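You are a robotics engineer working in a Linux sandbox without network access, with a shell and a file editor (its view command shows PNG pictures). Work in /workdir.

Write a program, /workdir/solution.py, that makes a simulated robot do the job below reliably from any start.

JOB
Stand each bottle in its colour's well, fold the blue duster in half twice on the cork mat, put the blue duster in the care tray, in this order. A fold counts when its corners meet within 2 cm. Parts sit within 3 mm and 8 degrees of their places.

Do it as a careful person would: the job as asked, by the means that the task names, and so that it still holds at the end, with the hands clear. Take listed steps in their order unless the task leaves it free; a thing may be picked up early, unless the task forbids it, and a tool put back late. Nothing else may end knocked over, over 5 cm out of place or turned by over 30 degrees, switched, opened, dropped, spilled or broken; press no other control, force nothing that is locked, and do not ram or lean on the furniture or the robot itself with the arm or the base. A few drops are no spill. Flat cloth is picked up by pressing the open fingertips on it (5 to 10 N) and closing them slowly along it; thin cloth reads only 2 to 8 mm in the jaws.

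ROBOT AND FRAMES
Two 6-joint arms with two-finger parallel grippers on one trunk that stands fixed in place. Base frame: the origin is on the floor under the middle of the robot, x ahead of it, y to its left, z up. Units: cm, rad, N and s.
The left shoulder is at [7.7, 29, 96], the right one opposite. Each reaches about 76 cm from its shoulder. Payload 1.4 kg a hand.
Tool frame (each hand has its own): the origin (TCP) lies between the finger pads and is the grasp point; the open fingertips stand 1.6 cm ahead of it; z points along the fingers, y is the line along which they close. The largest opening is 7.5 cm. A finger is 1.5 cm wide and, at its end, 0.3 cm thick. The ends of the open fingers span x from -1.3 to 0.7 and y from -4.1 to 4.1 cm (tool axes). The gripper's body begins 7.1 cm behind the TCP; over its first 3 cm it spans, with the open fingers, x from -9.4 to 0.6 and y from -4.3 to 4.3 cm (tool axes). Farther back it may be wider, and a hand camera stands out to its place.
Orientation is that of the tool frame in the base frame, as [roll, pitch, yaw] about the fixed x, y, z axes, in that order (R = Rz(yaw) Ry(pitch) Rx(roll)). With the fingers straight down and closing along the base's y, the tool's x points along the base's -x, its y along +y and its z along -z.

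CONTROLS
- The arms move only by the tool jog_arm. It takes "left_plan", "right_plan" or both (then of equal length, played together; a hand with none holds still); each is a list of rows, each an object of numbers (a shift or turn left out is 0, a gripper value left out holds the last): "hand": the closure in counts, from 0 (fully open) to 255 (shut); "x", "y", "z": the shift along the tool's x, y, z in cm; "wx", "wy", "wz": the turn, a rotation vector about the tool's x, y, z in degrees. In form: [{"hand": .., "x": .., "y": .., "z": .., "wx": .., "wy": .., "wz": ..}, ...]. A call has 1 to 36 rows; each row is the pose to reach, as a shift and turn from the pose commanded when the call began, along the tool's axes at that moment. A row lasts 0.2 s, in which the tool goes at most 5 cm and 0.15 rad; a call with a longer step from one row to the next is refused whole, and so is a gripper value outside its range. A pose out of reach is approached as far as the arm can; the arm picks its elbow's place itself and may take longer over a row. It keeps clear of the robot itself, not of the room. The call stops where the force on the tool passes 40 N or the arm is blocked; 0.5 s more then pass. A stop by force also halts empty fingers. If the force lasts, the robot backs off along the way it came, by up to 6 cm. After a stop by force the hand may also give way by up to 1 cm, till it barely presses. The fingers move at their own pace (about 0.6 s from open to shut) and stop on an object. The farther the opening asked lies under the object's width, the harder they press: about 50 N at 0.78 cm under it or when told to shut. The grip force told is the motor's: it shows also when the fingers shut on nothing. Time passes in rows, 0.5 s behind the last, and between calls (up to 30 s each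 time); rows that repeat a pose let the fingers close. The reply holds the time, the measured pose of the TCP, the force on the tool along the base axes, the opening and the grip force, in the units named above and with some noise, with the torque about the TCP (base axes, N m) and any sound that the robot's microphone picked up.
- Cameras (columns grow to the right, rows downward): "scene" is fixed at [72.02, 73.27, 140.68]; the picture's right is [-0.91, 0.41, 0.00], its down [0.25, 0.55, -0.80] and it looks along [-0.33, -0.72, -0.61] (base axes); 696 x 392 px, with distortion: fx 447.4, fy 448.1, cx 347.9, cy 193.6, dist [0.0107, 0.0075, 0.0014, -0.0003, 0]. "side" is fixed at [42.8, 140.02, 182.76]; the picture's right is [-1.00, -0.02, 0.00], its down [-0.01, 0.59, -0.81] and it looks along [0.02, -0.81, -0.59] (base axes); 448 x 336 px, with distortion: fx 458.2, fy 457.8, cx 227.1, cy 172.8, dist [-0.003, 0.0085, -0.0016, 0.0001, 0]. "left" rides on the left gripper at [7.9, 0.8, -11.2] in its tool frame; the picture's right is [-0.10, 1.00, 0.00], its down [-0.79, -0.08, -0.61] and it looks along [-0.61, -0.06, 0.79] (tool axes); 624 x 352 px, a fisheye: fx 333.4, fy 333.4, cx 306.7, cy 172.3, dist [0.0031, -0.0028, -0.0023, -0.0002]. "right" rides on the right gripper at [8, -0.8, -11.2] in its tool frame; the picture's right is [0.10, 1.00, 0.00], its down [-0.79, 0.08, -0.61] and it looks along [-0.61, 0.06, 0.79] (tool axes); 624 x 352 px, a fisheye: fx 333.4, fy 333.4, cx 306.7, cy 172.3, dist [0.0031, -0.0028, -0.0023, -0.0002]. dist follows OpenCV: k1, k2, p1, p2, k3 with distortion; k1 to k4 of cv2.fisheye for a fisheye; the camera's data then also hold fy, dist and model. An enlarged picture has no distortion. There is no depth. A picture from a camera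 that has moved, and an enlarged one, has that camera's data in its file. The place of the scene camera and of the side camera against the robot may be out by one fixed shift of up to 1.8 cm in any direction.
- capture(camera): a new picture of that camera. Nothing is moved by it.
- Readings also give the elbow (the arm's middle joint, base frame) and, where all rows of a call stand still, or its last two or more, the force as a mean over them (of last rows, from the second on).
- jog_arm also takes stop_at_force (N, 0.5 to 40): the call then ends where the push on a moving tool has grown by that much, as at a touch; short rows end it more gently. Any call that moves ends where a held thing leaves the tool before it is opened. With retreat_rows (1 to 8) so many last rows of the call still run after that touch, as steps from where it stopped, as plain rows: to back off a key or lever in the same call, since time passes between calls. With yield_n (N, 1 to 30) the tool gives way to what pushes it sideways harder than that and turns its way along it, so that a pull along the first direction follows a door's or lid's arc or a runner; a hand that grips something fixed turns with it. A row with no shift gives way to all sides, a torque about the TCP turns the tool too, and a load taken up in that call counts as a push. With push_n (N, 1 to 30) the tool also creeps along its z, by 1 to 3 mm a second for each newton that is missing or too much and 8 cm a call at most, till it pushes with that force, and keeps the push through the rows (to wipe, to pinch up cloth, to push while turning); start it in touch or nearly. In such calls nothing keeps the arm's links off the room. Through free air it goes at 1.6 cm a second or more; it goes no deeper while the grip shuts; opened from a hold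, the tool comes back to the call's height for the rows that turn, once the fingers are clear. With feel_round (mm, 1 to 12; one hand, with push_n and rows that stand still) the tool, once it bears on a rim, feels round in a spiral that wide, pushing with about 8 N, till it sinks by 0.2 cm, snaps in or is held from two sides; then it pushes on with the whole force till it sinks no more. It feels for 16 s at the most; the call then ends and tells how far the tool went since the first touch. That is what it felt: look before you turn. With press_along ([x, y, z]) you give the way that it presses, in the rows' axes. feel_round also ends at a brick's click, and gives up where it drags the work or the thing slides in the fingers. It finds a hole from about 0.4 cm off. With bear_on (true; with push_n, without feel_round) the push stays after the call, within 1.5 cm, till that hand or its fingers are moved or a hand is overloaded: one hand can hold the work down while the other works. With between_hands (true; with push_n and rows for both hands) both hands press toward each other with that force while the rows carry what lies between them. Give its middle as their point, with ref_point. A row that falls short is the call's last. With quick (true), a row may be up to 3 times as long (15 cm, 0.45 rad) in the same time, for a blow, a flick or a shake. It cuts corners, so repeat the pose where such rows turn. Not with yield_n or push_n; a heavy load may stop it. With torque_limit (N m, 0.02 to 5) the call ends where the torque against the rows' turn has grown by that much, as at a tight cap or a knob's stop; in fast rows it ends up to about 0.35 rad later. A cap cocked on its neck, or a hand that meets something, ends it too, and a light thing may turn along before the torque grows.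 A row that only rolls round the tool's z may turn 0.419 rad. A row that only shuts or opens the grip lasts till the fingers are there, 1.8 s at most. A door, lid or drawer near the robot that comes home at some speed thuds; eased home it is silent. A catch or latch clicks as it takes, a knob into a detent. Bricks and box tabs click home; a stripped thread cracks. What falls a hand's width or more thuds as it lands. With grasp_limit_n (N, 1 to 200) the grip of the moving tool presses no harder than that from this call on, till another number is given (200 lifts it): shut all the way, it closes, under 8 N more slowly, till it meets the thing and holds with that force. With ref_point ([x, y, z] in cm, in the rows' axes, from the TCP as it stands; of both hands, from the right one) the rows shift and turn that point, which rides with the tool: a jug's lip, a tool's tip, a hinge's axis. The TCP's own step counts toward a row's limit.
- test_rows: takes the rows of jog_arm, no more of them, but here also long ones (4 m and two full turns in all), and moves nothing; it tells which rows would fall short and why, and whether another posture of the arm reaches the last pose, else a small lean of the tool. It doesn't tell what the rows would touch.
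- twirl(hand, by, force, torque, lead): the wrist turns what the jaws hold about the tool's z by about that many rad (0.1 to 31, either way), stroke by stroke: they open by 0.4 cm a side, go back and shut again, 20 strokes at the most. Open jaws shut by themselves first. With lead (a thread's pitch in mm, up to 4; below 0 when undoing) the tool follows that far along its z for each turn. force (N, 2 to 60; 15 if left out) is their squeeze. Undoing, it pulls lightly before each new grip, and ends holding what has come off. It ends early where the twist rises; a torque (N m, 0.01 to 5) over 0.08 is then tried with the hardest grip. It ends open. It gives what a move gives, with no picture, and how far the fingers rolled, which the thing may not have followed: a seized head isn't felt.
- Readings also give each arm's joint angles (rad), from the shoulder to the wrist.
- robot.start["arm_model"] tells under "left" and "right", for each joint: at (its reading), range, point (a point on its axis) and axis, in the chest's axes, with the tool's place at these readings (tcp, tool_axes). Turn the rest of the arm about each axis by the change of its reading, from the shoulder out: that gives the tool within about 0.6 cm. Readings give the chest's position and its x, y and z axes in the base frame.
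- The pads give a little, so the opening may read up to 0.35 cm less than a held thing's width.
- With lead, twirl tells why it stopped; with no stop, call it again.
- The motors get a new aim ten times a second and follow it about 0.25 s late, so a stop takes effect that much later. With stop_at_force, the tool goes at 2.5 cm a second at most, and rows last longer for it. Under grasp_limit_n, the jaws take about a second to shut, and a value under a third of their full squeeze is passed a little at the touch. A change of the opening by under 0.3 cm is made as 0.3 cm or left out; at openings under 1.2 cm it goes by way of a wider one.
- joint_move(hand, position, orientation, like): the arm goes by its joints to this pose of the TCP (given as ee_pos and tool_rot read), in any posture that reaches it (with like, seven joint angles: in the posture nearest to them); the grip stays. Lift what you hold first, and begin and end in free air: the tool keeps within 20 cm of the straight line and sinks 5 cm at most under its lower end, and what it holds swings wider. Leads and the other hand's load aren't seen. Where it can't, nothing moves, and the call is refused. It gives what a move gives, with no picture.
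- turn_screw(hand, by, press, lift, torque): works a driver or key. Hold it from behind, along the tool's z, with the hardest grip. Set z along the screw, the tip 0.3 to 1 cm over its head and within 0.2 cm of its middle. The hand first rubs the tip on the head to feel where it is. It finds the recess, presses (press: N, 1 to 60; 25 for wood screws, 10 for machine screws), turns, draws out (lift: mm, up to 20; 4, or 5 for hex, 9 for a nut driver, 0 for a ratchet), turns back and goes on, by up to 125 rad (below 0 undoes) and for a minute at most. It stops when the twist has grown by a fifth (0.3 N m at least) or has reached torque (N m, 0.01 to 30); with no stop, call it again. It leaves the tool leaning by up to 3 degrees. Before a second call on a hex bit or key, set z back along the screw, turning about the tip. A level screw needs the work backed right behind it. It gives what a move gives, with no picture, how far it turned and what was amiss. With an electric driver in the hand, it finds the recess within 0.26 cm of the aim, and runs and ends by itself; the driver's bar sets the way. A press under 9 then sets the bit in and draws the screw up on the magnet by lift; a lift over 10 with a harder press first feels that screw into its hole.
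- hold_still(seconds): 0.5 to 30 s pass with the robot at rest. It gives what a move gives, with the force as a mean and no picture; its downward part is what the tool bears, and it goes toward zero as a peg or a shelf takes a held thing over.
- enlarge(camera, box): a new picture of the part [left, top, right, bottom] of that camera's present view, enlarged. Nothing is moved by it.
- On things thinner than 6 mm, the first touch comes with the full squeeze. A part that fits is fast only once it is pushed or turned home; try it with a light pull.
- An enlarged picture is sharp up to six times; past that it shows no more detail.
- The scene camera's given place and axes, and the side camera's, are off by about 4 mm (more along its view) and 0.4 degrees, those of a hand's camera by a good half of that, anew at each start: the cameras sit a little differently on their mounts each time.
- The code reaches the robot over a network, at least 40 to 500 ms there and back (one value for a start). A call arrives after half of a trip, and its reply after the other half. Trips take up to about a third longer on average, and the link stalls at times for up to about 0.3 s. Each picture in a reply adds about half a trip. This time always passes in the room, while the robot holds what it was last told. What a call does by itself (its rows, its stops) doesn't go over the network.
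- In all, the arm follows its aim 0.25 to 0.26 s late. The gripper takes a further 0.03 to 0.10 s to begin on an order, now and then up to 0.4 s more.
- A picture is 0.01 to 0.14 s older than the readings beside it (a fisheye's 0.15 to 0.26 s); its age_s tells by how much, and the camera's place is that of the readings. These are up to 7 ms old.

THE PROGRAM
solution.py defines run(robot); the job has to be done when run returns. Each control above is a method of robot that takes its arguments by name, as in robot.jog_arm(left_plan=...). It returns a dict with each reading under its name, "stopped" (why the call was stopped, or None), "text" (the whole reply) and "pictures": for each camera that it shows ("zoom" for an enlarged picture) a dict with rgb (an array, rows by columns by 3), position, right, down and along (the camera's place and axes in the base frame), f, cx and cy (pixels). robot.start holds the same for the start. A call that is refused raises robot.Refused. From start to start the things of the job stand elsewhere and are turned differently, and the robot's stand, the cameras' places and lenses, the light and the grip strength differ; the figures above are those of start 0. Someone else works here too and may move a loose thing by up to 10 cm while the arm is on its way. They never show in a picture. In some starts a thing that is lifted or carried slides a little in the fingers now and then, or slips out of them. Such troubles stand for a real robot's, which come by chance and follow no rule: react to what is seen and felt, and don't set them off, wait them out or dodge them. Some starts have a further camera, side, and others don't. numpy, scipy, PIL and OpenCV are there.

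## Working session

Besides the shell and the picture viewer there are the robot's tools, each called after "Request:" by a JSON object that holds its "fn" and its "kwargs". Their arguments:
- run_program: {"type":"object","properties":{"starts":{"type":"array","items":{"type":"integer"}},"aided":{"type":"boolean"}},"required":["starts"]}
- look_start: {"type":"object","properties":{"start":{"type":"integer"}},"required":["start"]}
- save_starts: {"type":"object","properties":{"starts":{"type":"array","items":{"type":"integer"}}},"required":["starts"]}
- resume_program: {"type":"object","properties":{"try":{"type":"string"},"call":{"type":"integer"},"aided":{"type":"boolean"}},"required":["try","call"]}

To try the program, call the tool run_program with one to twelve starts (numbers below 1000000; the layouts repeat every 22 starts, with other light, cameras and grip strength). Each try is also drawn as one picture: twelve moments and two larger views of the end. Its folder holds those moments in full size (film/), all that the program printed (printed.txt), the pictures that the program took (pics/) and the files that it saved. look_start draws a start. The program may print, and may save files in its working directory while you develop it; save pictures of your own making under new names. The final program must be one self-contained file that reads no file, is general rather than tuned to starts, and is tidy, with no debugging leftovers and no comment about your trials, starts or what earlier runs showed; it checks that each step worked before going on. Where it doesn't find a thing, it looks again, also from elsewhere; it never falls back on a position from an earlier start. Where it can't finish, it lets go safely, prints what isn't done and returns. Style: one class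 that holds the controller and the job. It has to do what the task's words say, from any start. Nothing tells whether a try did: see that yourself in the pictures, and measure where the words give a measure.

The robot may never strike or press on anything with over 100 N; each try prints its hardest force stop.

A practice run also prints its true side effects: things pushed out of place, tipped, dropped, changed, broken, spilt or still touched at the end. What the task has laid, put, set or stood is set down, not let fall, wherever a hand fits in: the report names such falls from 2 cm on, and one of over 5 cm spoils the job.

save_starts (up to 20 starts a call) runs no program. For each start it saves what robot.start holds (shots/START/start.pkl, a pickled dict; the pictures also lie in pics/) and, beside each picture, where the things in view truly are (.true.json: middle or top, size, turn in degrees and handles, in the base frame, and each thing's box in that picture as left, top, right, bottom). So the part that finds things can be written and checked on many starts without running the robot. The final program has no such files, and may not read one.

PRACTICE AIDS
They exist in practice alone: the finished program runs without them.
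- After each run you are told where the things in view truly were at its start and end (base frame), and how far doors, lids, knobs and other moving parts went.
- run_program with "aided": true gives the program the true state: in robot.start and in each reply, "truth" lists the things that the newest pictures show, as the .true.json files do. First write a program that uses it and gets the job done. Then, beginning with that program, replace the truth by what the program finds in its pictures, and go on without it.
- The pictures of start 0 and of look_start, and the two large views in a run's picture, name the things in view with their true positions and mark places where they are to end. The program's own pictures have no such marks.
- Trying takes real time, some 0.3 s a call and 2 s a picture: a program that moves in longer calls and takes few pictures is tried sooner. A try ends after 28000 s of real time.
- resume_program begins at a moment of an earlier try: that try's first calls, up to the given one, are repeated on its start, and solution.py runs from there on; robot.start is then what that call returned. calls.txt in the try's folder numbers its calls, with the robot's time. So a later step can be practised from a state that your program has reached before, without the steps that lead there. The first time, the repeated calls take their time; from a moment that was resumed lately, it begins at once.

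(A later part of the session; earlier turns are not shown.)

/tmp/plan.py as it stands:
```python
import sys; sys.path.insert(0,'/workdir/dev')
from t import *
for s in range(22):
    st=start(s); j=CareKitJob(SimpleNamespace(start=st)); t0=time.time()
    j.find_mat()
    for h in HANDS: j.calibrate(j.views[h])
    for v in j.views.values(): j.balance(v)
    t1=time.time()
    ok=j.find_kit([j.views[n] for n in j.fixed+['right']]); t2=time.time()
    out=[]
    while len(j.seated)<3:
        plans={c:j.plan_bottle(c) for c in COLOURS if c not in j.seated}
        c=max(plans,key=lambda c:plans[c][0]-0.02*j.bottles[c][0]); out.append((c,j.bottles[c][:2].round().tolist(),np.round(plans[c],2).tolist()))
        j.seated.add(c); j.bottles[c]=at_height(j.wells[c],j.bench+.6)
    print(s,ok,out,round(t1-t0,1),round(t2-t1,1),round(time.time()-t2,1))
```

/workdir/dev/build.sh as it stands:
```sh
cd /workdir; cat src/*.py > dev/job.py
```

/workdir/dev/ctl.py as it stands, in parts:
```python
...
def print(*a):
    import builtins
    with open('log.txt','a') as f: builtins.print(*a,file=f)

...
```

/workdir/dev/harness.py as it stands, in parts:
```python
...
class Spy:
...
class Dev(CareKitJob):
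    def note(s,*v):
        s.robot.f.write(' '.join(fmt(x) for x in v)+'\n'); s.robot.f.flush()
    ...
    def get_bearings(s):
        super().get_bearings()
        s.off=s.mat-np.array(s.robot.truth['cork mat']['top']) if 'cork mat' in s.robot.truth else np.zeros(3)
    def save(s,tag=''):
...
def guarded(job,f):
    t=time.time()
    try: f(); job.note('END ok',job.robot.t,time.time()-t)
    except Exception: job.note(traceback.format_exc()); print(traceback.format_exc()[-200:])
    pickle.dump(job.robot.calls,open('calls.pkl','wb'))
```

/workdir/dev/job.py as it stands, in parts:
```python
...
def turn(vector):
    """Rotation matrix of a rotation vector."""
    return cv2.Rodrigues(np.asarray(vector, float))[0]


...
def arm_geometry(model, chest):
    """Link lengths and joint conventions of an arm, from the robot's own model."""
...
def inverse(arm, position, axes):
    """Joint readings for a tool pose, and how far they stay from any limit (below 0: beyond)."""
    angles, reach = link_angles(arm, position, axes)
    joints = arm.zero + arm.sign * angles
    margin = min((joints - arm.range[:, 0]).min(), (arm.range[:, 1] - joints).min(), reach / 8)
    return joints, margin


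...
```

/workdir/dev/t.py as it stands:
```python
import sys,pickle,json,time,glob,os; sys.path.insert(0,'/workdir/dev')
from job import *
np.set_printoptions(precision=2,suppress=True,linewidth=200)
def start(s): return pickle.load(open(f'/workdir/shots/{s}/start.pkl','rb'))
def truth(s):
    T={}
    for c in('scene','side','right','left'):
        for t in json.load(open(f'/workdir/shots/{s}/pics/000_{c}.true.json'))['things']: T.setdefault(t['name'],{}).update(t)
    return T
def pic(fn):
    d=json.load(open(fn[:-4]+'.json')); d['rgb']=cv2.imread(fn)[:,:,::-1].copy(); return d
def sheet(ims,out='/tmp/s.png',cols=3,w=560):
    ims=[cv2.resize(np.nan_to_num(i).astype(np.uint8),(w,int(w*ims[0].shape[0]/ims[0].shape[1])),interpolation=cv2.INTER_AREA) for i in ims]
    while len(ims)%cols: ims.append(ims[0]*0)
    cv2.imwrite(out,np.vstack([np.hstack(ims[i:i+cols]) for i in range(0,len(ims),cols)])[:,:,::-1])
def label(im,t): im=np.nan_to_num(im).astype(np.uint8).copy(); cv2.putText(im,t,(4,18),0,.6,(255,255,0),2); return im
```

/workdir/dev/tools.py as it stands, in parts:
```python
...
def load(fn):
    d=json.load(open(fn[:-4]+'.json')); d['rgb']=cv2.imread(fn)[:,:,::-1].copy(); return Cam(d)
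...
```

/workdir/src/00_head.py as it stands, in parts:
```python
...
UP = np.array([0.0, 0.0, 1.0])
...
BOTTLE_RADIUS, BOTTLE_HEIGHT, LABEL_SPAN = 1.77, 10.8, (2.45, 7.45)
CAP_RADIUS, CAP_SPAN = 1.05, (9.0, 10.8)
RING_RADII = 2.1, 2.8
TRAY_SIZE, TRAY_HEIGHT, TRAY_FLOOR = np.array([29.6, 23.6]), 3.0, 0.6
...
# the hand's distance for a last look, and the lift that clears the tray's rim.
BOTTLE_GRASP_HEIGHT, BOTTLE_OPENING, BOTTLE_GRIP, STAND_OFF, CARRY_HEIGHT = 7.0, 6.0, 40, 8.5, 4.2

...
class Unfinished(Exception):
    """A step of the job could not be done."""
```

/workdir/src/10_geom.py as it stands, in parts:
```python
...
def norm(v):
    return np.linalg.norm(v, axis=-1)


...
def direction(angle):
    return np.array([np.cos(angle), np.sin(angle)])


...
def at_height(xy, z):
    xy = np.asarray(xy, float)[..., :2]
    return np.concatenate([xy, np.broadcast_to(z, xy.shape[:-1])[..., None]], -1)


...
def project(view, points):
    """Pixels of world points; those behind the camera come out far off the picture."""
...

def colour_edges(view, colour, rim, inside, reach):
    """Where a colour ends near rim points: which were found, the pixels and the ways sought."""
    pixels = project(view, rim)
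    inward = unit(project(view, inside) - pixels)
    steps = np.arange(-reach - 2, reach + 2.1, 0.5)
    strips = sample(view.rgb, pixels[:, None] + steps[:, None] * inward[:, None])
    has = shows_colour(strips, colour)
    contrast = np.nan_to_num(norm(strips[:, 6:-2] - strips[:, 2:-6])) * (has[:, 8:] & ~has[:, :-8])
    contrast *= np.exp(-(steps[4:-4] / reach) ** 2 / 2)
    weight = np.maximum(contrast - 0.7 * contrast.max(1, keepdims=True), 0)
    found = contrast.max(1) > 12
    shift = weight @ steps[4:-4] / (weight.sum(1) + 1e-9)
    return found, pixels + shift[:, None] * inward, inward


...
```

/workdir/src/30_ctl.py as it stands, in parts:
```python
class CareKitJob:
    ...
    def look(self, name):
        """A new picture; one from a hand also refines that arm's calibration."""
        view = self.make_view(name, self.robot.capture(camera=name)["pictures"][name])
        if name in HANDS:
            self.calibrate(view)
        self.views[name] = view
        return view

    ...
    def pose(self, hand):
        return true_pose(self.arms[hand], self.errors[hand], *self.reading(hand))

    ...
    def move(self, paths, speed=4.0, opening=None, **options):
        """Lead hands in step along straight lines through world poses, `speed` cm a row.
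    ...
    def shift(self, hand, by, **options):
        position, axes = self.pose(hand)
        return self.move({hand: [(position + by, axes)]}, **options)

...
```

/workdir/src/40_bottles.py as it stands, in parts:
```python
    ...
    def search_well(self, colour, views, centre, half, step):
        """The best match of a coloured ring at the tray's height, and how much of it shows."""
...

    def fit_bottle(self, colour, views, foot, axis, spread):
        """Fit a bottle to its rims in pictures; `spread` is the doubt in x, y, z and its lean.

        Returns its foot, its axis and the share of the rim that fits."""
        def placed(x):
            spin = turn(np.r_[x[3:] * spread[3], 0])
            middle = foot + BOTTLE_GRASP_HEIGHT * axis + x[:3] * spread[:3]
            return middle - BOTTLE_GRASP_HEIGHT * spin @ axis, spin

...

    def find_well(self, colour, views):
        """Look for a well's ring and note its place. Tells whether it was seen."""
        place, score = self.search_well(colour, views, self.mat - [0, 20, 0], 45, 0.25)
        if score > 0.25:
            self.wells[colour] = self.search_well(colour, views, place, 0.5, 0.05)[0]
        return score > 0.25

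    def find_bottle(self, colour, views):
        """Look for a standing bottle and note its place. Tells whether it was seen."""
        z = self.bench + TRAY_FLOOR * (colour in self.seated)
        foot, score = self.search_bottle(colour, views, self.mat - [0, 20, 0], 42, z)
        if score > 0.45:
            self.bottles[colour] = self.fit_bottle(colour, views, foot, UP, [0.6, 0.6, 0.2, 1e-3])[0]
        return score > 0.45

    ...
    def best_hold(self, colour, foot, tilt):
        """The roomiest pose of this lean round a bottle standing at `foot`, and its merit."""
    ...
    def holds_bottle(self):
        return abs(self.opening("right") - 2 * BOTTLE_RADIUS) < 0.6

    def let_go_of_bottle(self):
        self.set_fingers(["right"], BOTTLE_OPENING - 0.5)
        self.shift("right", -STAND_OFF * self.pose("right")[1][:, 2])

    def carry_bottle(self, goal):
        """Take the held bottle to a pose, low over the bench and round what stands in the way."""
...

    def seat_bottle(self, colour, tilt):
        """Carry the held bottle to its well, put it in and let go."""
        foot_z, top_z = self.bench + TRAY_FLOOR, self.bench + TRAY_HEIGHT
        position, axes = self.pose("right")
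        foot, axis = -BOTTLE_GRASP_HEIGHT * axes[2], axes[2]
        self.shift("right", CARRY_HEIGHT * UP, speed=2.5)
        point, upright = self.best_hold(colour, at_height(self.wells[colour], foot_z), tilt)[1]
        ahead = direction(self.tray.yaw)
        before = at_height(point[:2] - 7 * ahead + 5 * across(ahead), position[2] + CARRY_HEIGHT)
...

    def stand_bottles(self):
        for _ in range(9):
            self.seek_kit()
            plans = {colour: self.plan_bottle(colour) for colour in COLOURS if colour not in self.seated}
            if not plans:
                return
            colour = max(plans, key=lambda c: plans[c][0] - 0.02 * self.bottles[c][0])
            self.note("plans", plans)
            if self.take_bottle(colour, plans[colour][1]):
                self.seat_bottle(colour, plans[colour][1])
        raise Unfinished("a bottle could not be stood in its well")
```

Request:
{"fn": "run_program", "kwargs": {"starts": [0,2], "aided": true}}

```text
start 0: the program ran to its end; ended at 92 s after 54 calls; force stops 0; side effects: none; picture: runs/009_start0/film.png
truly, at the start (base frame, cm): polish bottle middle [60.3, -3.1, 79.4], turned 21.0 degrees; fret oil bottle middle [45.8, -1.0, 79.4], turned -101.0 degrees; cleaner bottle middle [34.6, -4.4, 79.4], turned -170.0 degrees; blue duster middle [57.3, 24.2, 76.6], its own corners [[60.4, 27.3, 74.4], [51.8, 30.9, 74.4], [59.2, 29.1, 75.8], [55.2, 12.4, 74.4]], 18% lying open; cork mat top [53.0, 22.5, 74.3], turned -90.0 degrees; care tray top [44.0, -20.0, 74.6], turned -90.0 degrees; care tray middle [47.0, -20.0, 75.5], turned -90.0 degrees
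truly, at the end (base frame, cm): polish bottle middle [60.3, -3.1, 79.4], turned 21.0 degrees; fret oil bottle middle [45.8, -1.0, 79.4], turned -101.0 degrees; cleaner bottle middle [34.6, -4.4, 79.4], turned -170.0 degrees; blue duster middle [57.3, 24.2, 76.6], its own corners [[60.4, 27.3, 74.4], [51.8, 30.9, 74.4], [59.2, 29.1, 75.8], [55.2, 12.4, 74.4]], 18% lying open; cork mat top [53.0, 22.5, 74.3], turned -90.0 degrees; care tray top [44.0, -20.0, 74.6], turned -90.0 degrees; care tray middle [47.0, -20.0, 75.5], turned -90.0 degrees; red plug middle [42.0, 54.2, 74.6], turned 90.0 degrees; white plug middle [51.6, 55.0, 74.6], turned 90.0 degrees; yellow plug middle [37.2, 55.2, 74.6], turned 90.0 degrees; green plug middle [46.8, 57.6, 74.6], turned 90.0 degrees

start 2: the program ran to its end; ended at 74 s after 54 calls; force stops 0; side effects: none; picture: runs/009_start2/film.png
truly, at the start (base frame, cm): polish bottle middle [38.9, -4.5, 79.4], turned -165.0 degrees; fret oil bottle middle [68.2, -3.2, 79.4], turned 66.0 degrees; cleaner bottle middle [50.7, -3.7, 79.4], turned -107.0 degrees; blue duster middle [51.1, 23.3, 76.3], its own corners [[55.8, 24.5, 74.4], [50.4, 32.4, 74.4], [57.0, 26.4, 76.4], [45.1, 11.9, 74.4]], 22% lying open; cork mat top [53.0, 22.5, 74.3], turned -90.0 degrees; care tray top [44.0, -20.0, 74.6], turned -90.0 degrees; care tray middle [47.0, -20.0, 75.5], turned -90.0 degrees; red plug middle [42.0, 54.2, 74.6], turned 90.0 degrees; yellow plug middle [37.2, 55.2, 74.6], turned 90.0 degrees
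truly, at the end (base frame, cm): polish bottle middle [38.9, -4.5, 79.4], turned -165.0 degrees; fret oil bottle middle [68.2, -3.2, 79.4], turned 66.0 degrees; cleaner bottle middle [50.7, -3.7, 79.4], turned -107.0 degrees; blue duster middle [51.1, 23.3, 76.3], its own corners [[55.8, 24.5, 74.4], [50.4, 32.4, 74.4], [57.0, 26.4, 76.4], [45.1, 11.9, 74.4]], 22% lying open; cork mat top [53.0, 22.5, 74.3], turned -90.0 degrees; care tray top [44.0, -20.0, 74.6], turned -90.0 degrees; care tray middle [47.0, -20.0, 75.5], turned -90.0 degrees; red plug middle [42.0, 54.2, 74.6], turned 90.0 degrees; white plug middle [51.6, 55.0, 74.6], turned 90.0 degrees; yellow plug middle [37.2, 55.2, 74.6], turned 90.0 degrees; green plug middle [46.8, 57.6, 74.6], turned 90.0 degrees
```

```bash
cd /workdir/dev && cat > /tmp/hy.py <<'E'
import sys; sys.path.insert(0,'/workdir/dev')
from t import *
calls=pickle.load(open(f'/workdir/runs/{sys.argv[1]}/calls.pkl','rb'))
st=calls[0][2]; print(calls[2][2]['text']); print(calls[2][2].keys())
h=sys.argv[2]
arm=arm_geometry(st['arm_model'][h],np.array(st['chest position']))
rd=lambda r:(np.array(r[h+'_ee_pos']),Rotation.from_euler('xyz',r[h+'_tool_rot']).as_matrix())
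cmd=rd(st); qc0=inverse(arm,*cmd)[0]; qm0=qc0
for name,k,rep in calls[1:]:
    if name=='jog_arm':
        r=k[h+'_plan'][-1]; cmd=(cmd[0]+cmd[1]@[r['x'],r['y'],r['z']],cmd[1]@turn(np.radians([r['wx'],r['wy'],r['wz']])))
    m=rd(rep); qc=inverse(arm,*cmd)[0]; qm=inverse(arm,*m)[0]
    print(name[:4],len(k.get(h+'_plan',[])),'dcmd',np.round((qc-qc0)*1000).astype(int),'lag',np.round((qc-qm)*1000).astype(int),'pos',m[0]-cmd[0],rep[h+'_contact_force'],rep['stopped'] or '')
    qc0=qc
E
python3 /tmp/hy.py 009_start0 right | cut -c1-170
```

```text
t: 5.0
left_ee_pos: [48.41, 22.13, 91.11]
left_tool_rot: [-3.016, 0.581, -3.098]
left_contact_force: [-0.4, -0.2, -0.2]
left_mean force: [0.29, -0.37, 0.09]
left_ft_torque: [0.02, -0.01, 0.03]
left_gripper_width: 7.5
left_grasp_force: 0.1
left_joint angles: [0.162, 0.281, 0.0, 1.848, 0.419, 1.559, 0.171]
left_elbow: [15.19, 28.49, 121.41]
right_ee_pos: [46.03, -23.87, 92.38]
right_tool_rot: [-2.974, 0.325, -2.492]
right_contact_force: [-0.5, -0.6, -0.1]
right_mean force: [0.73, 0.13, -0.05]
right_ft_torque: [-0.01, 0.02, -0.01]
right_gripper_width: 7.5
right_grasp_force: 0.1
right_joint angles: [0.202, 0.344, 0.0, 1.651, 0.784, 1.585, -0.422]
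right_elbow: [16.69, -27.81, 120.88]
left joints allow a turn about the tool's z of: [2.269, -1.92]
right joints allow a turn about the tool's z of: [2.618, -1.571]
chest position: [0.01, 0.0, 96.01]
chest axes: [[1.0, 0.0, 0.0], [0.0, 1.0, 0.0], [0.0, 0.0, 1.0]]
dict_keys(['stopped', 'text', 't', 'left_ee_pos', 'left_tool_rot', 'left_contact_force', 'left_mean force', 'left_ft_torque', 'left_gripper_width', 'left_grasp_force', 'l
jog_ 8 dcmd [ -517   163   104  -627    17 -1140] lag [  2   8 -17  15   2   0] pos [-0.09 -0.05 -0.13] [-2.1, 0.0, -0.1] 
jog_ 5 dcmd [  4 -17  12  -1  -4   1] lag [ 2 -5 -7 11  0  0] pos [ 0.06 -0.08 -0.37] [-0.5, -0.6, -0.1] 
jog_ 1 dcmd [-10  33  12 -48  -7  -7] lag [-5  7 -4  0 -6 -5] pos [-0.11  0.09  0.16] [-1.9, 0.0, -0.2] 
jog_ 1 dcmd [ 19 -40  43 -16  -4  19] lag [-3 -4 -1 -2 -8 -7] pos [-0.12 -0.03 -0.21] [2.4, 0.2, 0.9] 
jog_ 5 dcmd [-36  -2 -35  37 -12 -38] lag [ -3   3 -16  10  -2  -3] pos [-0.21  0.08 -0.29] [-0.5, 0.4, -0.5] 
jog_ 1 dcmd [ 15 -16  50 -21   0  14] lag [-3  3 -7  1 -4 -3] pos [-0.19  0.03 -0.08] [2.1, -0.4, -0.3] 
jog_ 1 dcmd [ 1  4 -8 -1  0  3] lag [ -2   9 -13   5  -3  -1] pos [-0.23 -0.01 -0.03] [0.6, 0.5, 0.1] 
jog_ 5 dcmd [ -7   7  -8   8   4 -10] lag [ -6   8 -11   5  -5  -5] pos [-0.2   0.12 -0.01] [-0.6, 0.1, 0.6] 
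hold 0 dcmd [0 0 0 0 0 0] lag [ -5   7 -10   5  -5  -5] pos [-0.19  0.12 -0.  ] [0.5, 0.2, -1.0] 
jog_ 4 dcmd [   4 -310  474 -335   25  143] lag [  2 -12   8   0   3   3] pos [ 0.19  0.01 -0.13] [1.1, 1.3, -0.2] 
jog_ 5 dcmd [ 11  13  -7   4   6 -13] lag [ 6  2 -2  3  4 -2] pos [ 0.04 -0.13  0.02] [-1.4, -0.6, 0.6] 
jog_ 1 dcmd [  7 -13 -17  40  13  10] lag [ 5 -7 -7  9  5  9] pos [-0.03 -0.15 -0.39] [0.1, 0.2, 0.4] 
jog_ 1 dcmd [-20  49 -36  -5  -9 -17] lag [-1  6 -7  6  1  3] pos [-0.07  0.03  0.02] [-1.5, -0.9, 0.5] 
jog_ 5 dcmd [-26  19 -21  15 -34   3] lag [ 0  2 -5  6  0  4] pos [-0.   -0.01 -0.02] [-0.4, 1.2, 0.1] 
jog_ 1 dcmd [-12  22 -25  -3  -2  -8] lag [ 0  2 -6  4 -1  0] pos [-0.08 -0.03 -0.07] [-0.9, 0.0, 0.9] 
jog_ 1 dcmd [-21  -1 -21  17   4 -19] lag [-4 -3 -1  1  1  1] pos [-0.03  0.16 -0.12] [-0.7, -0.9, -0.9] 
jog_ 5 dcmd [-17 -25  29 -13  -3 -26] lag [-2 -2 -4  3  0 -6] pos [-0.08  0.11 -0.17] [0.3, -0.2, 0.5] 
hold 0 dcmd [0 0 0 0 0 0] lag [-2 -2 -4  3  0 -6] pos [-0.08  0.1  -0.17] [-0.6, 0.0, -0.9] 
jog_ 8 dcmd [ -113   742 -1299   588    -1   542] lag [ -3   7 -14   7   0   0] pos [-0.08  0.17 -0.01] [-2.6, -0.8, -1.6] 
jog_ 5 dcmd [-18  13 -15   0 -14 -16] lag [ -1  13 -18  12   1  -3] pos [-0.05  0.08  0.2 ] [0.9, 0.1, -0.7] 
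jog_ 1 dcmd [ -6   2   5  -3 -15   8] lag [-1 -2 12 -8 -1  5] pos [0.04 0.03 0.24] [-1.3, -0.3, 0.1] 
jog_ 1 dcmd [  1 -25  33  -8  -7 -15] lag [  0  -1 -10   6  -7  -5] pos [-0.04 -0.1  -0.35] [3.5, 0.2, 0.5] 
jog_ 5 dcmd [-15  28   7 -26 -24 -12] lag [ 0 10 -2 -2  0  1] pos [-0.06 -0.    0.44] [-0.8, 0.8, 0.8] 
jog_ 1 dcmd [ -5 -22  59 -49   0  15] lag [ -2  -6   7 -10   0   3] pos [-0.1   0.09 -0.18] [0.8, -0.1, 0.0] 
jog_ 1 dcmd [  -9   68 -117   38   -4  -12] lag [  2  13 -16   6   1   2] pos [-0.13 -0.08  0.21] [-2.8, 0.9, -0.5] 
jog_ 5 dcmd [ -9   6  -9  -2 -10 -20] lag [ -1  10 -11   3  -3  -2] pos [-0.12  0.01  0.16] [-0.1, 0.1, 0.0] 
hold 0 dcmd [0 0 0 0 0 0] lag [  0  10 -11   3  -2  -2] pos [-0.12 -0.    0.16] [-1.2, -0.1, -0.1] 
jog_ 8 dcmd [ 247  -15  -80  357   88 -475] lag [ 6 -4  2  0  5  1] pos [ 0.06 -0.18 -0.14] [2.1, 0.4, 0.1] 
jog_ 5 dcmd [ -6  47 -96  72 -10 -12] lag [ -1  18 -19  13  -3  -4] pos [-0.   -0.02  0.34] [-0.3, -0.3, -0.6] 
jog_ 1 dcmd [  26  159 -322  172    1   21] lag [  17   79 -153   87    1   14] pos [-0.66 -1.04 -0.33] [-2.1, -0.3, -0.4] 
jog_ 1 dcmd [  2  13   0 -17 -20   2] lag [  15  105 -193  101  -15   14] pos [-1.46 -1.39 -0.4 ] [-1.6, -0.3, -0.5] 
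jog_ 5 dcmd [  1   9   0  28 -12  -7] lag [  17  114 -192  128  -27    8] pos [-2.02 -1.76 -0.55] [-0.5, 0.2, -0.8] 
jog_ 1 dcmd [ 8  0  0 -2 -4 13] lag [  17   85 -130   98  -24   11] pos [-2.01 -1.77 -0.52] [1.3, 0.5, -0.4] 
jog_ 1 dcmd [ 9  3  0 -5 12 17] lag [  26   79 -114   84  -12   28] pos [-2.3  -2.14 -0.56] [-0.8, 0.3, 0.3] 
jog_ 5 dcmd [-1 -3  0  3 -6 -6] lag [  23   96 -166  111  -18   19] pos [-2.39 -2.1  -0.98] [0.3, -0.1, -0.8] 
hold 0 dcmd [0 0 0 0 0 0] lag [  23   97 -167  111  -18   19] pos [-2.4  -2.1  -0.97] [0.3, 0.1, 0.2] 
jog_ 8 dcmd [  35 -699 1212 -714   40  -40] lag [  33  138 -236  144  -11   30] pos [-2.11 -2.26 -0.95] [1.0, 0.6, 0.1] 
jog_ 5 dcmd [ -2  32 -65  27  -4 -11] lag [  34  155 -261  162   -7   31] pos [-2.23 -2.26 -0.88] [-0.5, 0.5, -0.1] 
jog_ 1 dcmd [  3   9 -68  66  14   3] lag [  29  162 -276  172   -8   33] pos [-2.22 -2.1  -0.97] [-0.8, -0.3, -0.1] 
jog_ 1 dcmd [ -8  -9  20 -22  -5  -2] lag [  26  152 -257  156   -9   27] pos [-2.2  -1.96 -0.91] [1.1, -0.6, 0.3] 
jog_ 5 dcmd [ -1  41 -69  38  -2   0] lag [  26  169 -288  177   -8   26] pos [-2.34 -1.96 -0.91] [-0.6, -0.3, 0.7] 
jog_ 1 dcmd [ 17  23 -35   5  10  23] lag [  27  169 -295  179   -8   28] pos [-2.36 -2.07 -1.03] [-1.6, -1.1, -0.7] 
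jog_ 1 dcmd [-34 -26  45 -11 -22 -24] lag [  25  152 -273  165   -9   26] pos [-2.31 -1.91 -1.22] [1.4, 0.3, 0.5] 
jog_ 5 dcmd [-26 -41  62 -31  -3 -19] lag [  25  157 -269  161   -9   22] pos [-2.49 -1.83 -1.05] [0.3, 0.1, 0.3] 
hold 0 dcmd [0 0 0 0 0 0] lag [  25  158 -269  161   -9   22] pos [-2.5  -1.83 -1.05] [1.4, -0.1, 0.6] 
jog_ 4 dcmd [ -142   640 -1103   600     8   237] lag [  35  361 -673  368    1   29] pos [-2.56 -1.92 -0.25] [-2.4, -0.1, -1.0] 
jog_ 5 dcmd [ 18 -62 113 -49   7   8] lag [  39  342 -661  363   -4   32] pos [-2.53 -2.22 -0.9 ] [0.4, 0.2, 0.5] 
jog_ 1 dcmd [-4 -7 11 -1  9  8] lag [  38  339 -654  364    1   35] pos [-2.45 -2.09 -0.86] [0.3, -1.2, 0.4] 
jog_ 1 dcmd [ -17   72 -123   58    8  -23] lag [  36  370 -698  389    1   30] pos [-2.41 -1.95 -0.36] [-2.2, 0.3, -0.6] 
jog_ 5 dcmd [ -1 -90 172 -71  -2  -7] lag [  36  313 -604  334    1   36] pos [-2.51 -1.96 -0.89] [-0.4, 0.6, 0.6] 
jog_ 1 dcmd [  2 -64 156 -98  -3   8] lag [  39  265 -506  289    1   36] pos [-2.46 -2.07 -0.88] [1.9, 1.1, 1.1] 
jog_ 1 dcmd [ -8  22 -66  46   7 -12] lag [  35  289 -552  313   -1   29] pos [-2.49 -1.87 -0.87] [-0.9, 0.1, 0.9] 
jog_ 5 dcmd [  6 -43 126 -90  -5   4] lag [  37  251 -473  274   -3   29] pos [-2.45 -2.05 -0.74] [0.1, -0.1, -0.3] 
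hold 0 dcmd [0 0 0 0 0 0] lag [  37  252 -473  274   -3   31] pos [-2.45 -2.04 -0.74] [-0.3, 0.1, 0.4] 
```

```bash
cd /workdir && python3 - <<'E'
s=open('src/10_geom.py').read()
s=s.replace('''def colour_edges(''','''def ring_rim(view, centre, axis):
    """Points on both rims of a well's ring, and points inside its colour."""
    spokes = at_height(direction(np.arange(0, 2 * np.pi, 0.13)).T, 0)
    inner, outer = RING_RADII
    return (centre + np.r_[inner * spokes, outer * spokes],
            centre + np.r_[(inner + 0.1) * spokes, (outer - 0.1) * spokes])


def blank_out(view, points):
    """Mark the part of a picture that lies between these points as unknown."""
    pixels = project(view, points.reshape(-1, 3))
    pixels = pixels[pixels[:, 0] > -1e3]
    if len(pixels) > 2:
        cv2.fillConvexPoly(view.rgb, cv2.convexHull(pixels.round().astype(np.int32)), (np.nan,) * 3)


def fit_rims(colour, views, rims, origin, axis, spread):
    """Fit a bottle or a ring to pictures; `spread` is the doubt in x, y, z and its lean.

    Returns its origin, its axis and the share of its rims that fits."""
    def placed(x):
        spin, pivot = turn(np.r_[x[3:] * spread[3], 0]), BOTTLE_GRASP_HEIGHT * axis
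        return origin + x[:3] * spread[:3] + pivot - spin @ pivot, spin

    def misfit(x):
        base, spin = placed(x)
        return np.concatenate([x] + [
            np.arcsinh(((project(view, base + rim @ spin.T) - pixels) * inward).sum(1) / 0.7)
            for view, rim, pixels, inward in seen])

    x = np.zeros(5)
    for reach in (0.9, 0.5, 0.25, 0.15):
        base, spin = placed(x)
        seen, count = [], 0
        for view in views:
            rim, inside = rims(view, base, spin @ axis)
            pixels_per_cm = view.focal[0] / norm(view.position - rim.mean(0))
            found, pixels, inward = colour_edges(view, colour, rim, inside,
                                                 max(2.0, reach * pixels_per_cm))
            seen.append((view, (rim[found] - base) @ spin, pixels[found], inward[found]))
            count += len(rim)
        fit = least_squares(misfit, x, max_nfev=15)
        x = fit.x
    base, spin = placed(x)
    return base, spin @ axis, (abs(fit.fun[5:]) < 1.5).sum() / count


def colour_edges(''')
open('src/10_geom.py','w').write(s)
s=open('src/40_bottles.py').read()
i=s.index('    def fit_bottle('); j=s.index('    def find_well(')
s=s[:i]+s[j:]
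s=s.replace("self.fit_bottle(colour, views, foot, UP, [0.6, 0.6, 0.2, 1e-3])[0]","fit_rims(colour, views, bottle_rim, foot, UP, [0.6, 0.6, 0.2, 1e-3])[0]")
i=s.index('    def seat_bottle('); j=s.index('    def stand_bottles(')
s=s[:i]+'''    def sight_held_bottle(self, colour, grip):
        """From one picture: the held bottle's foot and axis in tool axes, and the well below."""
        view = self.look("right")
        position, axes = self.pose("right")
        foot, axis, share = fit_rims(colour, [view], bottle_rim, position + axes @ grip[0],
                                     axes @ grip[1], [0.5, 0.5, 0.7, 0.06])
        girth = at_height(direction(np.arange(0, 2 * np.pi, 0.4)).T, 0) * (BOTTLE_RADIUS + 0.12)
        blank_out(view, np.r_[foot + girth, foot + CAP_SPAN[0] * axis + girth])
        ring = self.search_well(colour, [view], self.wells[colour], 2.0, 0.1)[0]
        ring, _, ring_share = fit_rims(colour, [view], ring_rim, ring, UP, [0.6, 0.6, 0.4, 1e-3])
        self.note("held", (foot - position) @ axes, axis, share, "ring", ring, ring - self.wells[colour], ring_share)
        return ((foot - position) @ axes, axis @ axes), ring if ring_share > 0.15 else None

    def lower_bottle(self, foot, axes, ring):
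        """Lower the held bottle into the ring, and up again if it meets the rim. Tells if it's in."""
        def step_to(height):
            self.move({"right": [(ring + height * UP - axes @ foot, axes)]}, speed=0.7)
            position, turned = self.pose("right")
            self.note("step", height, position + turned @ foot - ring)
            return position + turned @ foot - ring

        step_to(1.1)
        for height in (0.6, 0.45, 0.35, 0.35, 0.35):
            if norm(step_to(height)[:2]) < 0.15:
                break
        if step_to(-0.9)[2] > -0.4:
            self.shift("right", 3.0 * UP)
            return False
        depth = TRAY_HEIGHT - TRAY_FLOOR
        return any(step_to(-depth - 0.25)[2] < 0.3 - depth for _ in range(2))

    def seat_bottle(self, colour, tilt):
        """Carry the held bottle to its well, put it in and let go."""
        up = self.pose("right")[1][2]
        grip = -BOTTLE_GRASP_HEIGHT * up, up
        self.shift("right", CARRY_HEIGHT * UP, speed=2.5)
        for _ in range(5):
            floor = at_height(self.wells[colour], self.bench + TRAY_FLOOR)
            point, axes = self.best_hold(colour, floor, tilt)[1]
            self.carry_bottle((point + CARRY_HEIGHT * UP, axes))
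            if not self.holds_bottle():
                return
            grip, ring = self.sight_held_bottle(colour, grip)
            if ring is None:
                self.find_well(colour, [self.look(name) for name in self.fixed])
                ring = self.wells[colour]
            if self.lower_bottle(grip[0], turn(np.cross(axes @ grip[1], UP)) @ axes, ring):
                break
        else:
            raise Unfinished(f"the {colour} bottle does not go into its well")
        self.let_go_of_bottle()
        foot, axis, share = fit_rims(colour, [self.look("right")], bottle_rim, floor, UP,
                                     [0.5, 0.5, 0.7, 0.06])
        self.note("seated", foot - floor, axis, share)
        if share > 0.3 and norm(foot - floor) < 1.0:
            self.seated.add(colour)

'''+s[j:]
open('src/40_bottles.py','w').write(s)
s=open('src/00_head.py').read()
s=s.replace("= 7.0, 6.0, 40, 8.5, 4.2","= 5.8, 6.0, 40, 8.5, 4.5")
open('src/00_head.py','w').write(s)
E
cat > solution.py <<'E'
import sys; sys.path.insert(0,'/workdir/dev')
from harness import *
def run(robot):
    j=Dev(Spy(robot))
    def f():
        j.get_bearings(); j.save(); j.stand_bottles(); j.save()
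    guarded(j,f)
E
sh dev/build.sh; python3 /tmp/plan.py | cut -c1-150
```

```text
0 True [('red', [35.0, -5.0], [1.5, 0.45]), ('yellow', [47.0, -2.0], [1.4, 0.45]), ('green', [61.0, -4.0], [0.75, 0.85])] 1.0 1.4 1.0
1 True [('green', [36.0, -8.0], [1.5, 0.45]), ('red', [56.0, -8.0], [1.36, 0.35]), ('yellow', [50.0, -5.0], [0.96, 0.55])] 0.9 1.3 1.0
2 True [('green', [38.0, -5.0], [1.5, 0.45]), ('red', [50.0, -4.0], [1.5, 0.45]), ('yellow', [67.0, -3.0], [0.4, 0.95])] 0.9 1.3 1.0
3 True [('green', [28.0, -6.0], [1.5, 0.45]), ('red', [37.0, -9.0], [1.5, 0.45]), ('yellow', [60.0, -8.0], [0.93, 0.55])] 0.9 1.2 1.0
4 True [('green', [36.0, -2.0], [1.42, 0.65]), ('red', [43.0, -5.0], [1.5, 0.45]), ('yellow', [56.0, -5.0], [0.81, 0.55])] 0.9 1.2 1.0
5 True [('red', [35.0, -19.0], [1.5, 0.45]), ('green', [44.0, -18.0], [1.5, 0.45]), ('yellow', [66.0, -20.0], [0.69, 0.65])] 0.9 1.1 1.0
6 True [('red', [32.0, -13.0], [1.46, 0.55]), ('green', [39.0, -15.0], [1.5, 0.45]), ('yellow', [58.0, -14.0], [0.9, 0.55])] 0.8 1.1 1.0
7 True [('red', [40.0, -7.0], [1.5, 0.45]), ('yellow', [48.0, -7.0], [1.32, 0.25]), ('green', [58.0, -8.0], [1.3, 0.45])] 0.8 1.1 0.9
8 True [('red', [30.0, -12.0], [1.48, 0.45]), ('green', [37.0, -13.0], [1.5, 0.45]), ('yellow', [50.0, -13.0], [1.14, 0.55])] 0.8 1.0 0.9
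9 True [('red', [30.0, -8.0], [1.5, 0.45]), ('green', [47.0, -8.0], [1.5, 0.45]), ('yellow', [53.0, -8.0], [0.9, 0.55])] 0.8 1.2 1.0
10 True [('red', [26.0, -8.0], [1.5, 0.45]), ('green', [34.0, -7.0], [1.42, 0.65]), ('yellow', [40.0, -8.0], [1.02, 0.55])] 0.9 1.1 1.0
11 True [('yellow', [34.0, -11.0], [1.46, 0.55]), ('red', [40.0, -12.0], [1.27, 0.45]), ('green', [67.0, -16.0], [1.06, 0.75])] 0.8 1.1 1.0
12 True [('red', [40.0, -4.0], [1.5, 0.45]), ('green', [54.0, -2.0], [1.5, 0.45]), ('yellow', [48.0, -3.0], [0.99, 0.45])] 0.8 1.1 1.0
13 True [('red', [31.0, -12.0], [1.41, 0.65]), ('green', [38.0, -15.0], [1.48, 0.45]), ('yellow', [53.0, -13.0], [0.89, 0.55])] 0.8 1.2 0.9
14 True [('green', [32.0, -10.0], [1.5, 0.45]), ('red', [44.0, -9.0], [1.5, 0.45]), ('yellow', [53.0, -11.0], [1.14, 0.55])] 0.8 1.2 1.0
15 True [('red', [24.0, -19.0], [1.5, 0.45]), ('green', [46.0, -19.0], [1.5, 0.45]), ('yellow', [59.0, -19.0], [1.0, 0.45])] 0.8 1.1 1.0
16 True [('yellow', [38.0, -4.0], [1.46, 0.55]), ('red', [45.0, -3.0], [1.26, 0.55]), ('green', [54.0, -3.0], [1.01, 0.85])] 0.8 1.2 1.0
17 True [('yellow', [28.0, -15.0], [1.5, 0.45]), ('green', [37.0, -15.0], [1.28, 0.15]), ('red', [61.0, -17.0], [1.3, 0.45])] 0.9 1.3 1.0
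18 True [('red', [28.0, -19.0], [1.5, 0.45]), ('green', [36.0, -20.0], [1.5, 0.45]), ('yellow', [42.0, -20.0], [0.98, 0.55])] 1.0 1.3 1.0
19 True [('red', [25.0, -5.0], [1.5, 0.45]), ('green', [34.0, -4.0], [1.5, 0.45]), ('yellow', [53.0, -3.0], [1.12, 0.55])] 0.9 1.2 1.1
20 True [('red', [28.0, -14.0], [1.5, 0.45]), ('green', [39.0, -15.0], [1.5, 0.45]), ('yellow', [47.0, -12.0], [1.05, 0.55])] 0.9 1.3 1.0
21 True [('green', [37.0, -17.0], [1.46, 0.55]), ('red', [46.0, -19.0], [1.46, 0.55]), ('yellow', [57.0, -20.0], [0.84, 0.55])] 0.9 1.2 1.0
```

Request:
{"fn": "run_program", "kwargs": {"starts": [0,2], "aided": true}}

```text
start 0: the program ran to its end; ended at 125 s after 92 calls; force stops 0; side effects: ck bottle1 is still touched; picture: runs/010_start0/film.png
truly, at the start (base frame, cm): polish bottle middle [60.3, -3.1, 79.4], turned 21.0 degrees; fret oil bottle middle [45.8, -1.0, 79.4], turned -101.0 degrees; cleaner bottle middle [34.6, -4.4, 79.4], turned -170.0 degrees; blue duster middle [57.3, 24.2, 76.6], its own corners [[60.4, 27.3, 74.4], [51.8, 30.9, 74.4], [59.2, 29.1, 75.8], [55.2, 12.4, 74.4]], 18% lying open; cork mat top [53.0, 22.5, 74.3], turned -90.0 degrees; care tray top [44.0, -20.0, 74.6], turned -90.0 degrees; care tray middle [47.0, -20.0, 75.5], turned -90.0 degrees
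truly, at the end (base frame, cm): polish bottle middle [60.3, -3.1, 79.4], turned 21.0 degrees; fret oil bottle middle [58.7, -19.9, 80.1], turned -103.0 degrees; cleaner bottle middle [58.6, -27.4, 80.0], turned 152.0 degrees; blue duster middle [57.3, 24.2, 76.6], its own corners [[60.4, 27.3, 74.4], [51.8, 30.9, 74.4], [59.2, 29.1, 75.8], [55.2, 12.4, 74.4]], 18% lying open; cork mat top [53.0, 22.5, 74.3], turned -90.0 degrees; care tray top [44.0, -20.0, 74.6], turned -90.0 degrees; care tray middle [47.0, -20.0, 75.5], turned -90.0 degrees; yellow plug middle [37.2, 55.2, 74.6], turned 90.0 degrees; red plug middle [42.0, 54.2, 74.6], turned 90.0 degrees; green plug middle [46.8, 57.6, 74.6], turned 90.0 degrees; white plug middle [51.6, 55.0, 74.6], turned 90.0 degrees
^^^^^^^^^^^^^
  File "/workdir/dev/job.py", line 854, in seat_bottle
    raise Unfinished(f"the {colour} bottle does not go into its well")
job.Unfinished: the yellow bottle does not go into its well

start 2: the program ran to its end; ended at 78 s after 74 calls; force stops 0; side effects: ck bottle2 is still touched; picture: runs/010_start2/film.png
truly, at the start (base frame, cm): polish bottle middle [38.9, -4.5, 79.4], turned -165.0 degrees; fret oil bottle middle [68.2, -3.2, 79.4], turned 66.0 degrees; cleaner bottle middle [50.7, -3.7, 79.4], turned -107.0 degrees; blue duster middle [51.1, 23.3, 76.3], its own corners [[55.8, 24.5, 74.4], [50.4, 32.4, 74.4], [57.0, 26.4, 76.4], [45.1, 11.9, 74.4]], 22% lying open; cork mat top [53.0, 22.5, 74.3], turned -90.0 degrees; care tray top [44.0, -20.0, 74.6], turned -90.0 degrees; care tray middle [47.0, -20.0, 75.5], turned -90.0 degrees; red plug middle [42.0, 54.2, 74.6], turned 90.0 degrees; yellow plug middle [37.2, 55.2, 74.6],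 turned 90.0 degrees
truly, at the end (base frame, cm): polish bottle middle [58.6, -12.6, 80.0], turned 175.0 degrees; fret oil bottle middle [68.2, -3.2, 79.4], turned 66.0 degrees; cleaner bottle middle [58.6, -27.7, 83.0], turned -135.0 degrees; blue duster middle [51.1, 23.3, 76.3], its own corners [[55.8, 24.5, 74.4], [50.4, 32.4, 74.4], [57.0, 26.4, 76.4], [45.1, 11.9, 74.4]], 22% lying open; cork mat top [53.0, 22.5, 74.3], turned -90.0 degrees; care tray top [44.0, -20.0, 74.6], turned -90.0 degrees; care tray middle [47.0, -20.0, 75.5], turned -90.0 degrees; yellow plug middle [37.2, 55.2, 74.6], turned 90.0 degrees; red plug middle [42.0, 54.2, 74.6], turned 90.0 degrees; green plug middle [46.8, 57.6, 74.6], turned 90.0 degrees; white plug middle [51.6, 55.0, 74.6], turned 90.0 degrees
^^^^^^^^^^^^^^^^
  File "/workdir/dev/job.py", line 854, in seat_bottle
    raise Unfinished(f"the {colour} bottle does not go into its well")
job.Unfinished: the red bottle does not go into its well
```

```bash
cd /workdir && grep -v capture runs/010_start0/log.txt | sed -e 's/jog_arm//' | cut -c1-150 | sed -n 8,75p
```

```text
  #13 t19.2  n=1 {'grasp_limit_n': 40} r [34.92, -3.86, 80.02] F[0.6, 0.2, 0.1] w3.49
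  #14 t20.5  n=2  r [34.68, -4.3, 83.74] F[0.7, 0.6, -1.8] w3.49
  #15 t24.2  n=14  r [58.56, -26.87, 85.38] F[-2.5, -0.8, -0.8] w3.49
held [2.66 0.13 5.33] [0.07 0.01 1.  ] 0.50 ring [ 59.41 -28.29  76.92] [0.24 0.2  0.04] 0.47
  #17 t26.3  n=2  r [58.35, -27.39, 83.31] F[1.7, 0.9, -0.1] w3.49
step 1.10 [-0.21  0.02  0.23]
  #18 t27.4  n=1  r [58.36, -27.39, 83.95] F[0.4, -0.5, -1.5] w3.49
step 0.60 [-0.1   0.04  0.87]
  #19 t28.9  n=3  r [58.8, -27.46, 82.82] F[-0.4, 0.3, -0.5] w3.49
step -0.90 [ 0.42 -0.02 -0.26]
  #20 t30.0  n=1  r [58.46, -27.48, 84.88] F[1.5, -0.6, -0.8] w3.49
  #21 t31.1  n=1  r [58.86, -27.54, 85.96] F[-1.4, 1.0, -1.3] w3.49
held [2.65 0.19 5.32] [0.04 0.01 1.  ] 0.52 ring [ 59.4  -28.28  76.95] [0.22 0.21 0.06] 0.41
  #23 t33.6  n=3  r [58.46, -27.31, 83.38] F[2.6, -0.3, -0.3] w3.49
step 1.10 [-0.16 -0.08  0.4 ]
  #24 t34.8  n=1  r [58.58, -27.0, 83.53] F[0.9, -0.3, -1.0] w3.49
step 0.60 [0.03 0.23 0.55]
  #25 t35.9  n=1  r [58.58, -27.2, 83.45] F[-0.5, 1.0, -0.9] w3.49
step 0.45 [0.03 0.04 0.47]
  #26 t37.2  n=2  r [58.63, -27.19, 82.58] F[-2.3, 0.5, -1.1] w3.49
step -0.90 [ 0.18  0.04 -0.4 ]
  #27 t38.3  n=1  r [58.24, -27.27, 84.61] F[0.4, -0.2, -0.9] w3.49
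  #28 t39.6  n=1  r [58.95, -27.22, 85.76] F[-1.4, 0.3, -0.6] w3.49
held [2.75 0.11 5.43] [0.05 0.01 1.  ] 0.56 ring [ 59.44 -28.36  76.96] [0.26 0.13 0.08] 0.40
  #30 t42.0  n=3  r [58.51, -27.32, 83.69] F[1.1, 0.9, -1.4] w3.49
step 1.10 [-0.16 -0.1   0.55]
  #31 t43.1  n=1  r [58.61, -27.23, 83.79] F[1.8, 0.1, -1.1] w3.49
step 0.60 [ 0.04 -0.01  0.65]
  #32 t44.6  n=3  r [58.71, -27.18, 83.01] F[-0.1, -0.6, -0.4] w3.49
step -0.90 [ 0.21  0.04 -0.13]
  #33 t45.8  n=1  r [58.55, -27.16, 84.92] F[-0.1, 0.2, -1.5] w3.49
  #34 t46.9  n=1  r [58.99, -27.19, 85.79] F[-3.3, -1.0, -1.0] w3.49
held [2.63 0.17 5.26] [ 0.02 -0.    1.  ] 0.46 ring [ 59.45 -28.34  76.94] [0.27 0.15 0.06] 0.40
  #36 t49.3  n=3  r [58.72, -27.13, 83.6] F[0.0, 0.1, -1.0] w3.49
step 1.10 [-0.16  0.03  0.68]
  #37 t50.4  n=1  r [58.74, -27.22, 83.37] F[0.7, 0.0, -1.0] w3.49
step 0.60 [-0.11 -0.07  0.44]
  #38 t51.7  n=2  r [58.81, -27.11, 82.5] F[-1.4, -0.6, -0.7] w3.49
step -0.90 [ 0.05  0.05 -0.43]
  #39 t53.5  n=4  r [58.85, -27.11, 80.51] F[1.1, -0.2, 1.3] w3.49
step -2.65 [ 0.08  0.06 -2.42]
  #40 t54.8  n=1  r [58.84, -27.17, 80.55] F[-1.2, -0.1, 0.6] w5.49
  #41 t56.3  n=3  r [55.27, -27.43, 87.86] F[0.9, 0.0, -0.6] w5.49
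seated [0.37 0.03 0.11] [-0.    0.01  1.  ] 0.80
plans {yellow: (1.26, 0.35), green: (1.42, 0.65)}
  #45 t62.3  n=8  r [43.69, -2.19, 88.31] F[-0.9, -1.0, -0.2] w6.0
  #47 t65.2  n=4  r [45.67, -0.55, 79.66] F[-0.2, -0.2, 1.0] w6.0
  #48 t66.4  n=1  r [46.01, -0.32, 79.83] F[-0.3, -0.4, -0.3] w6.0
  #49 t68.6  n=1 {'grasp_limit_n': 40} r [46.07, -0.3, 79.88] F[0.6, -0.5, 0.3] w3.46
  #50 t69.9  n=2  r [46.09, -0.5, 83.63] F[0.0, 0.1, -1.6] w3.46
  #51 t72.9  n=10  r [58.88, -19.48, 85.36] F[-3.1, -0.2, -1.1] w3.46
held [ 2.08 -0.05  4.81] [-0.02 -0.02  1.  ] 0.54 ring [ 59.28 -20.93  76.99] [-0.2   0.06  0.11] 0.58
  #53 t75.5  n=3  r [59.1, -19.43, 83.59] F[0.4, 0.2, -0.4] w3.46
step 1.10 [ 0.14 -0.08  1.23]
  #54 t76.7  n=1  r [58.95, -19.41, 82.96] F[0.0, 0.3, 0.0] w3.46
step 0.60 [-0.04 -0.06  0.6 ]
  #55 t78.2  n=3  r [58.93, -19.23, 81.45] F[-0.7, -0.2, -1.2] w3.46
step -0.90 [-0.07  0.07 -0.91]
  #56 t79.8  n=3  r [58.93, -19.26, 80.35] F[-0.1, -0.3, 3.1] w3.46
step -2.65 [-0.04  0.05 -2.01]
  #57 t80.9  n=1  r [58.95, -19.5, 80.27] F[-2.5, -2.0, 3.7] w3.46
step -2.65 [ 0.05 -0.15 -2.09]
  #58 t82.1  n=2  r [58.71, -19.5, 83.08] F[2.0, 1.5, -1.5] w3.46
held [2.12 0.07 4.71] [-0.01 -0.03  1.  ] 0.48 ring [ 59.3  -21.03  77.13] [-0.18 -0.04  0.24] 0.58
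  #60 t84.6  n=1  r [59.53, -19.55, 84.26] F[-3.5, -1.7, -2.4] w3.46
step 1.10 [ 0.42 -0.1   1.89]
  #61 t85.8  n=2  r [58.94, -19.37, 82.6] F[0.5, 0.4, -0.2] w3.46
step 0.60 [-0.28  0.    0.23]
```

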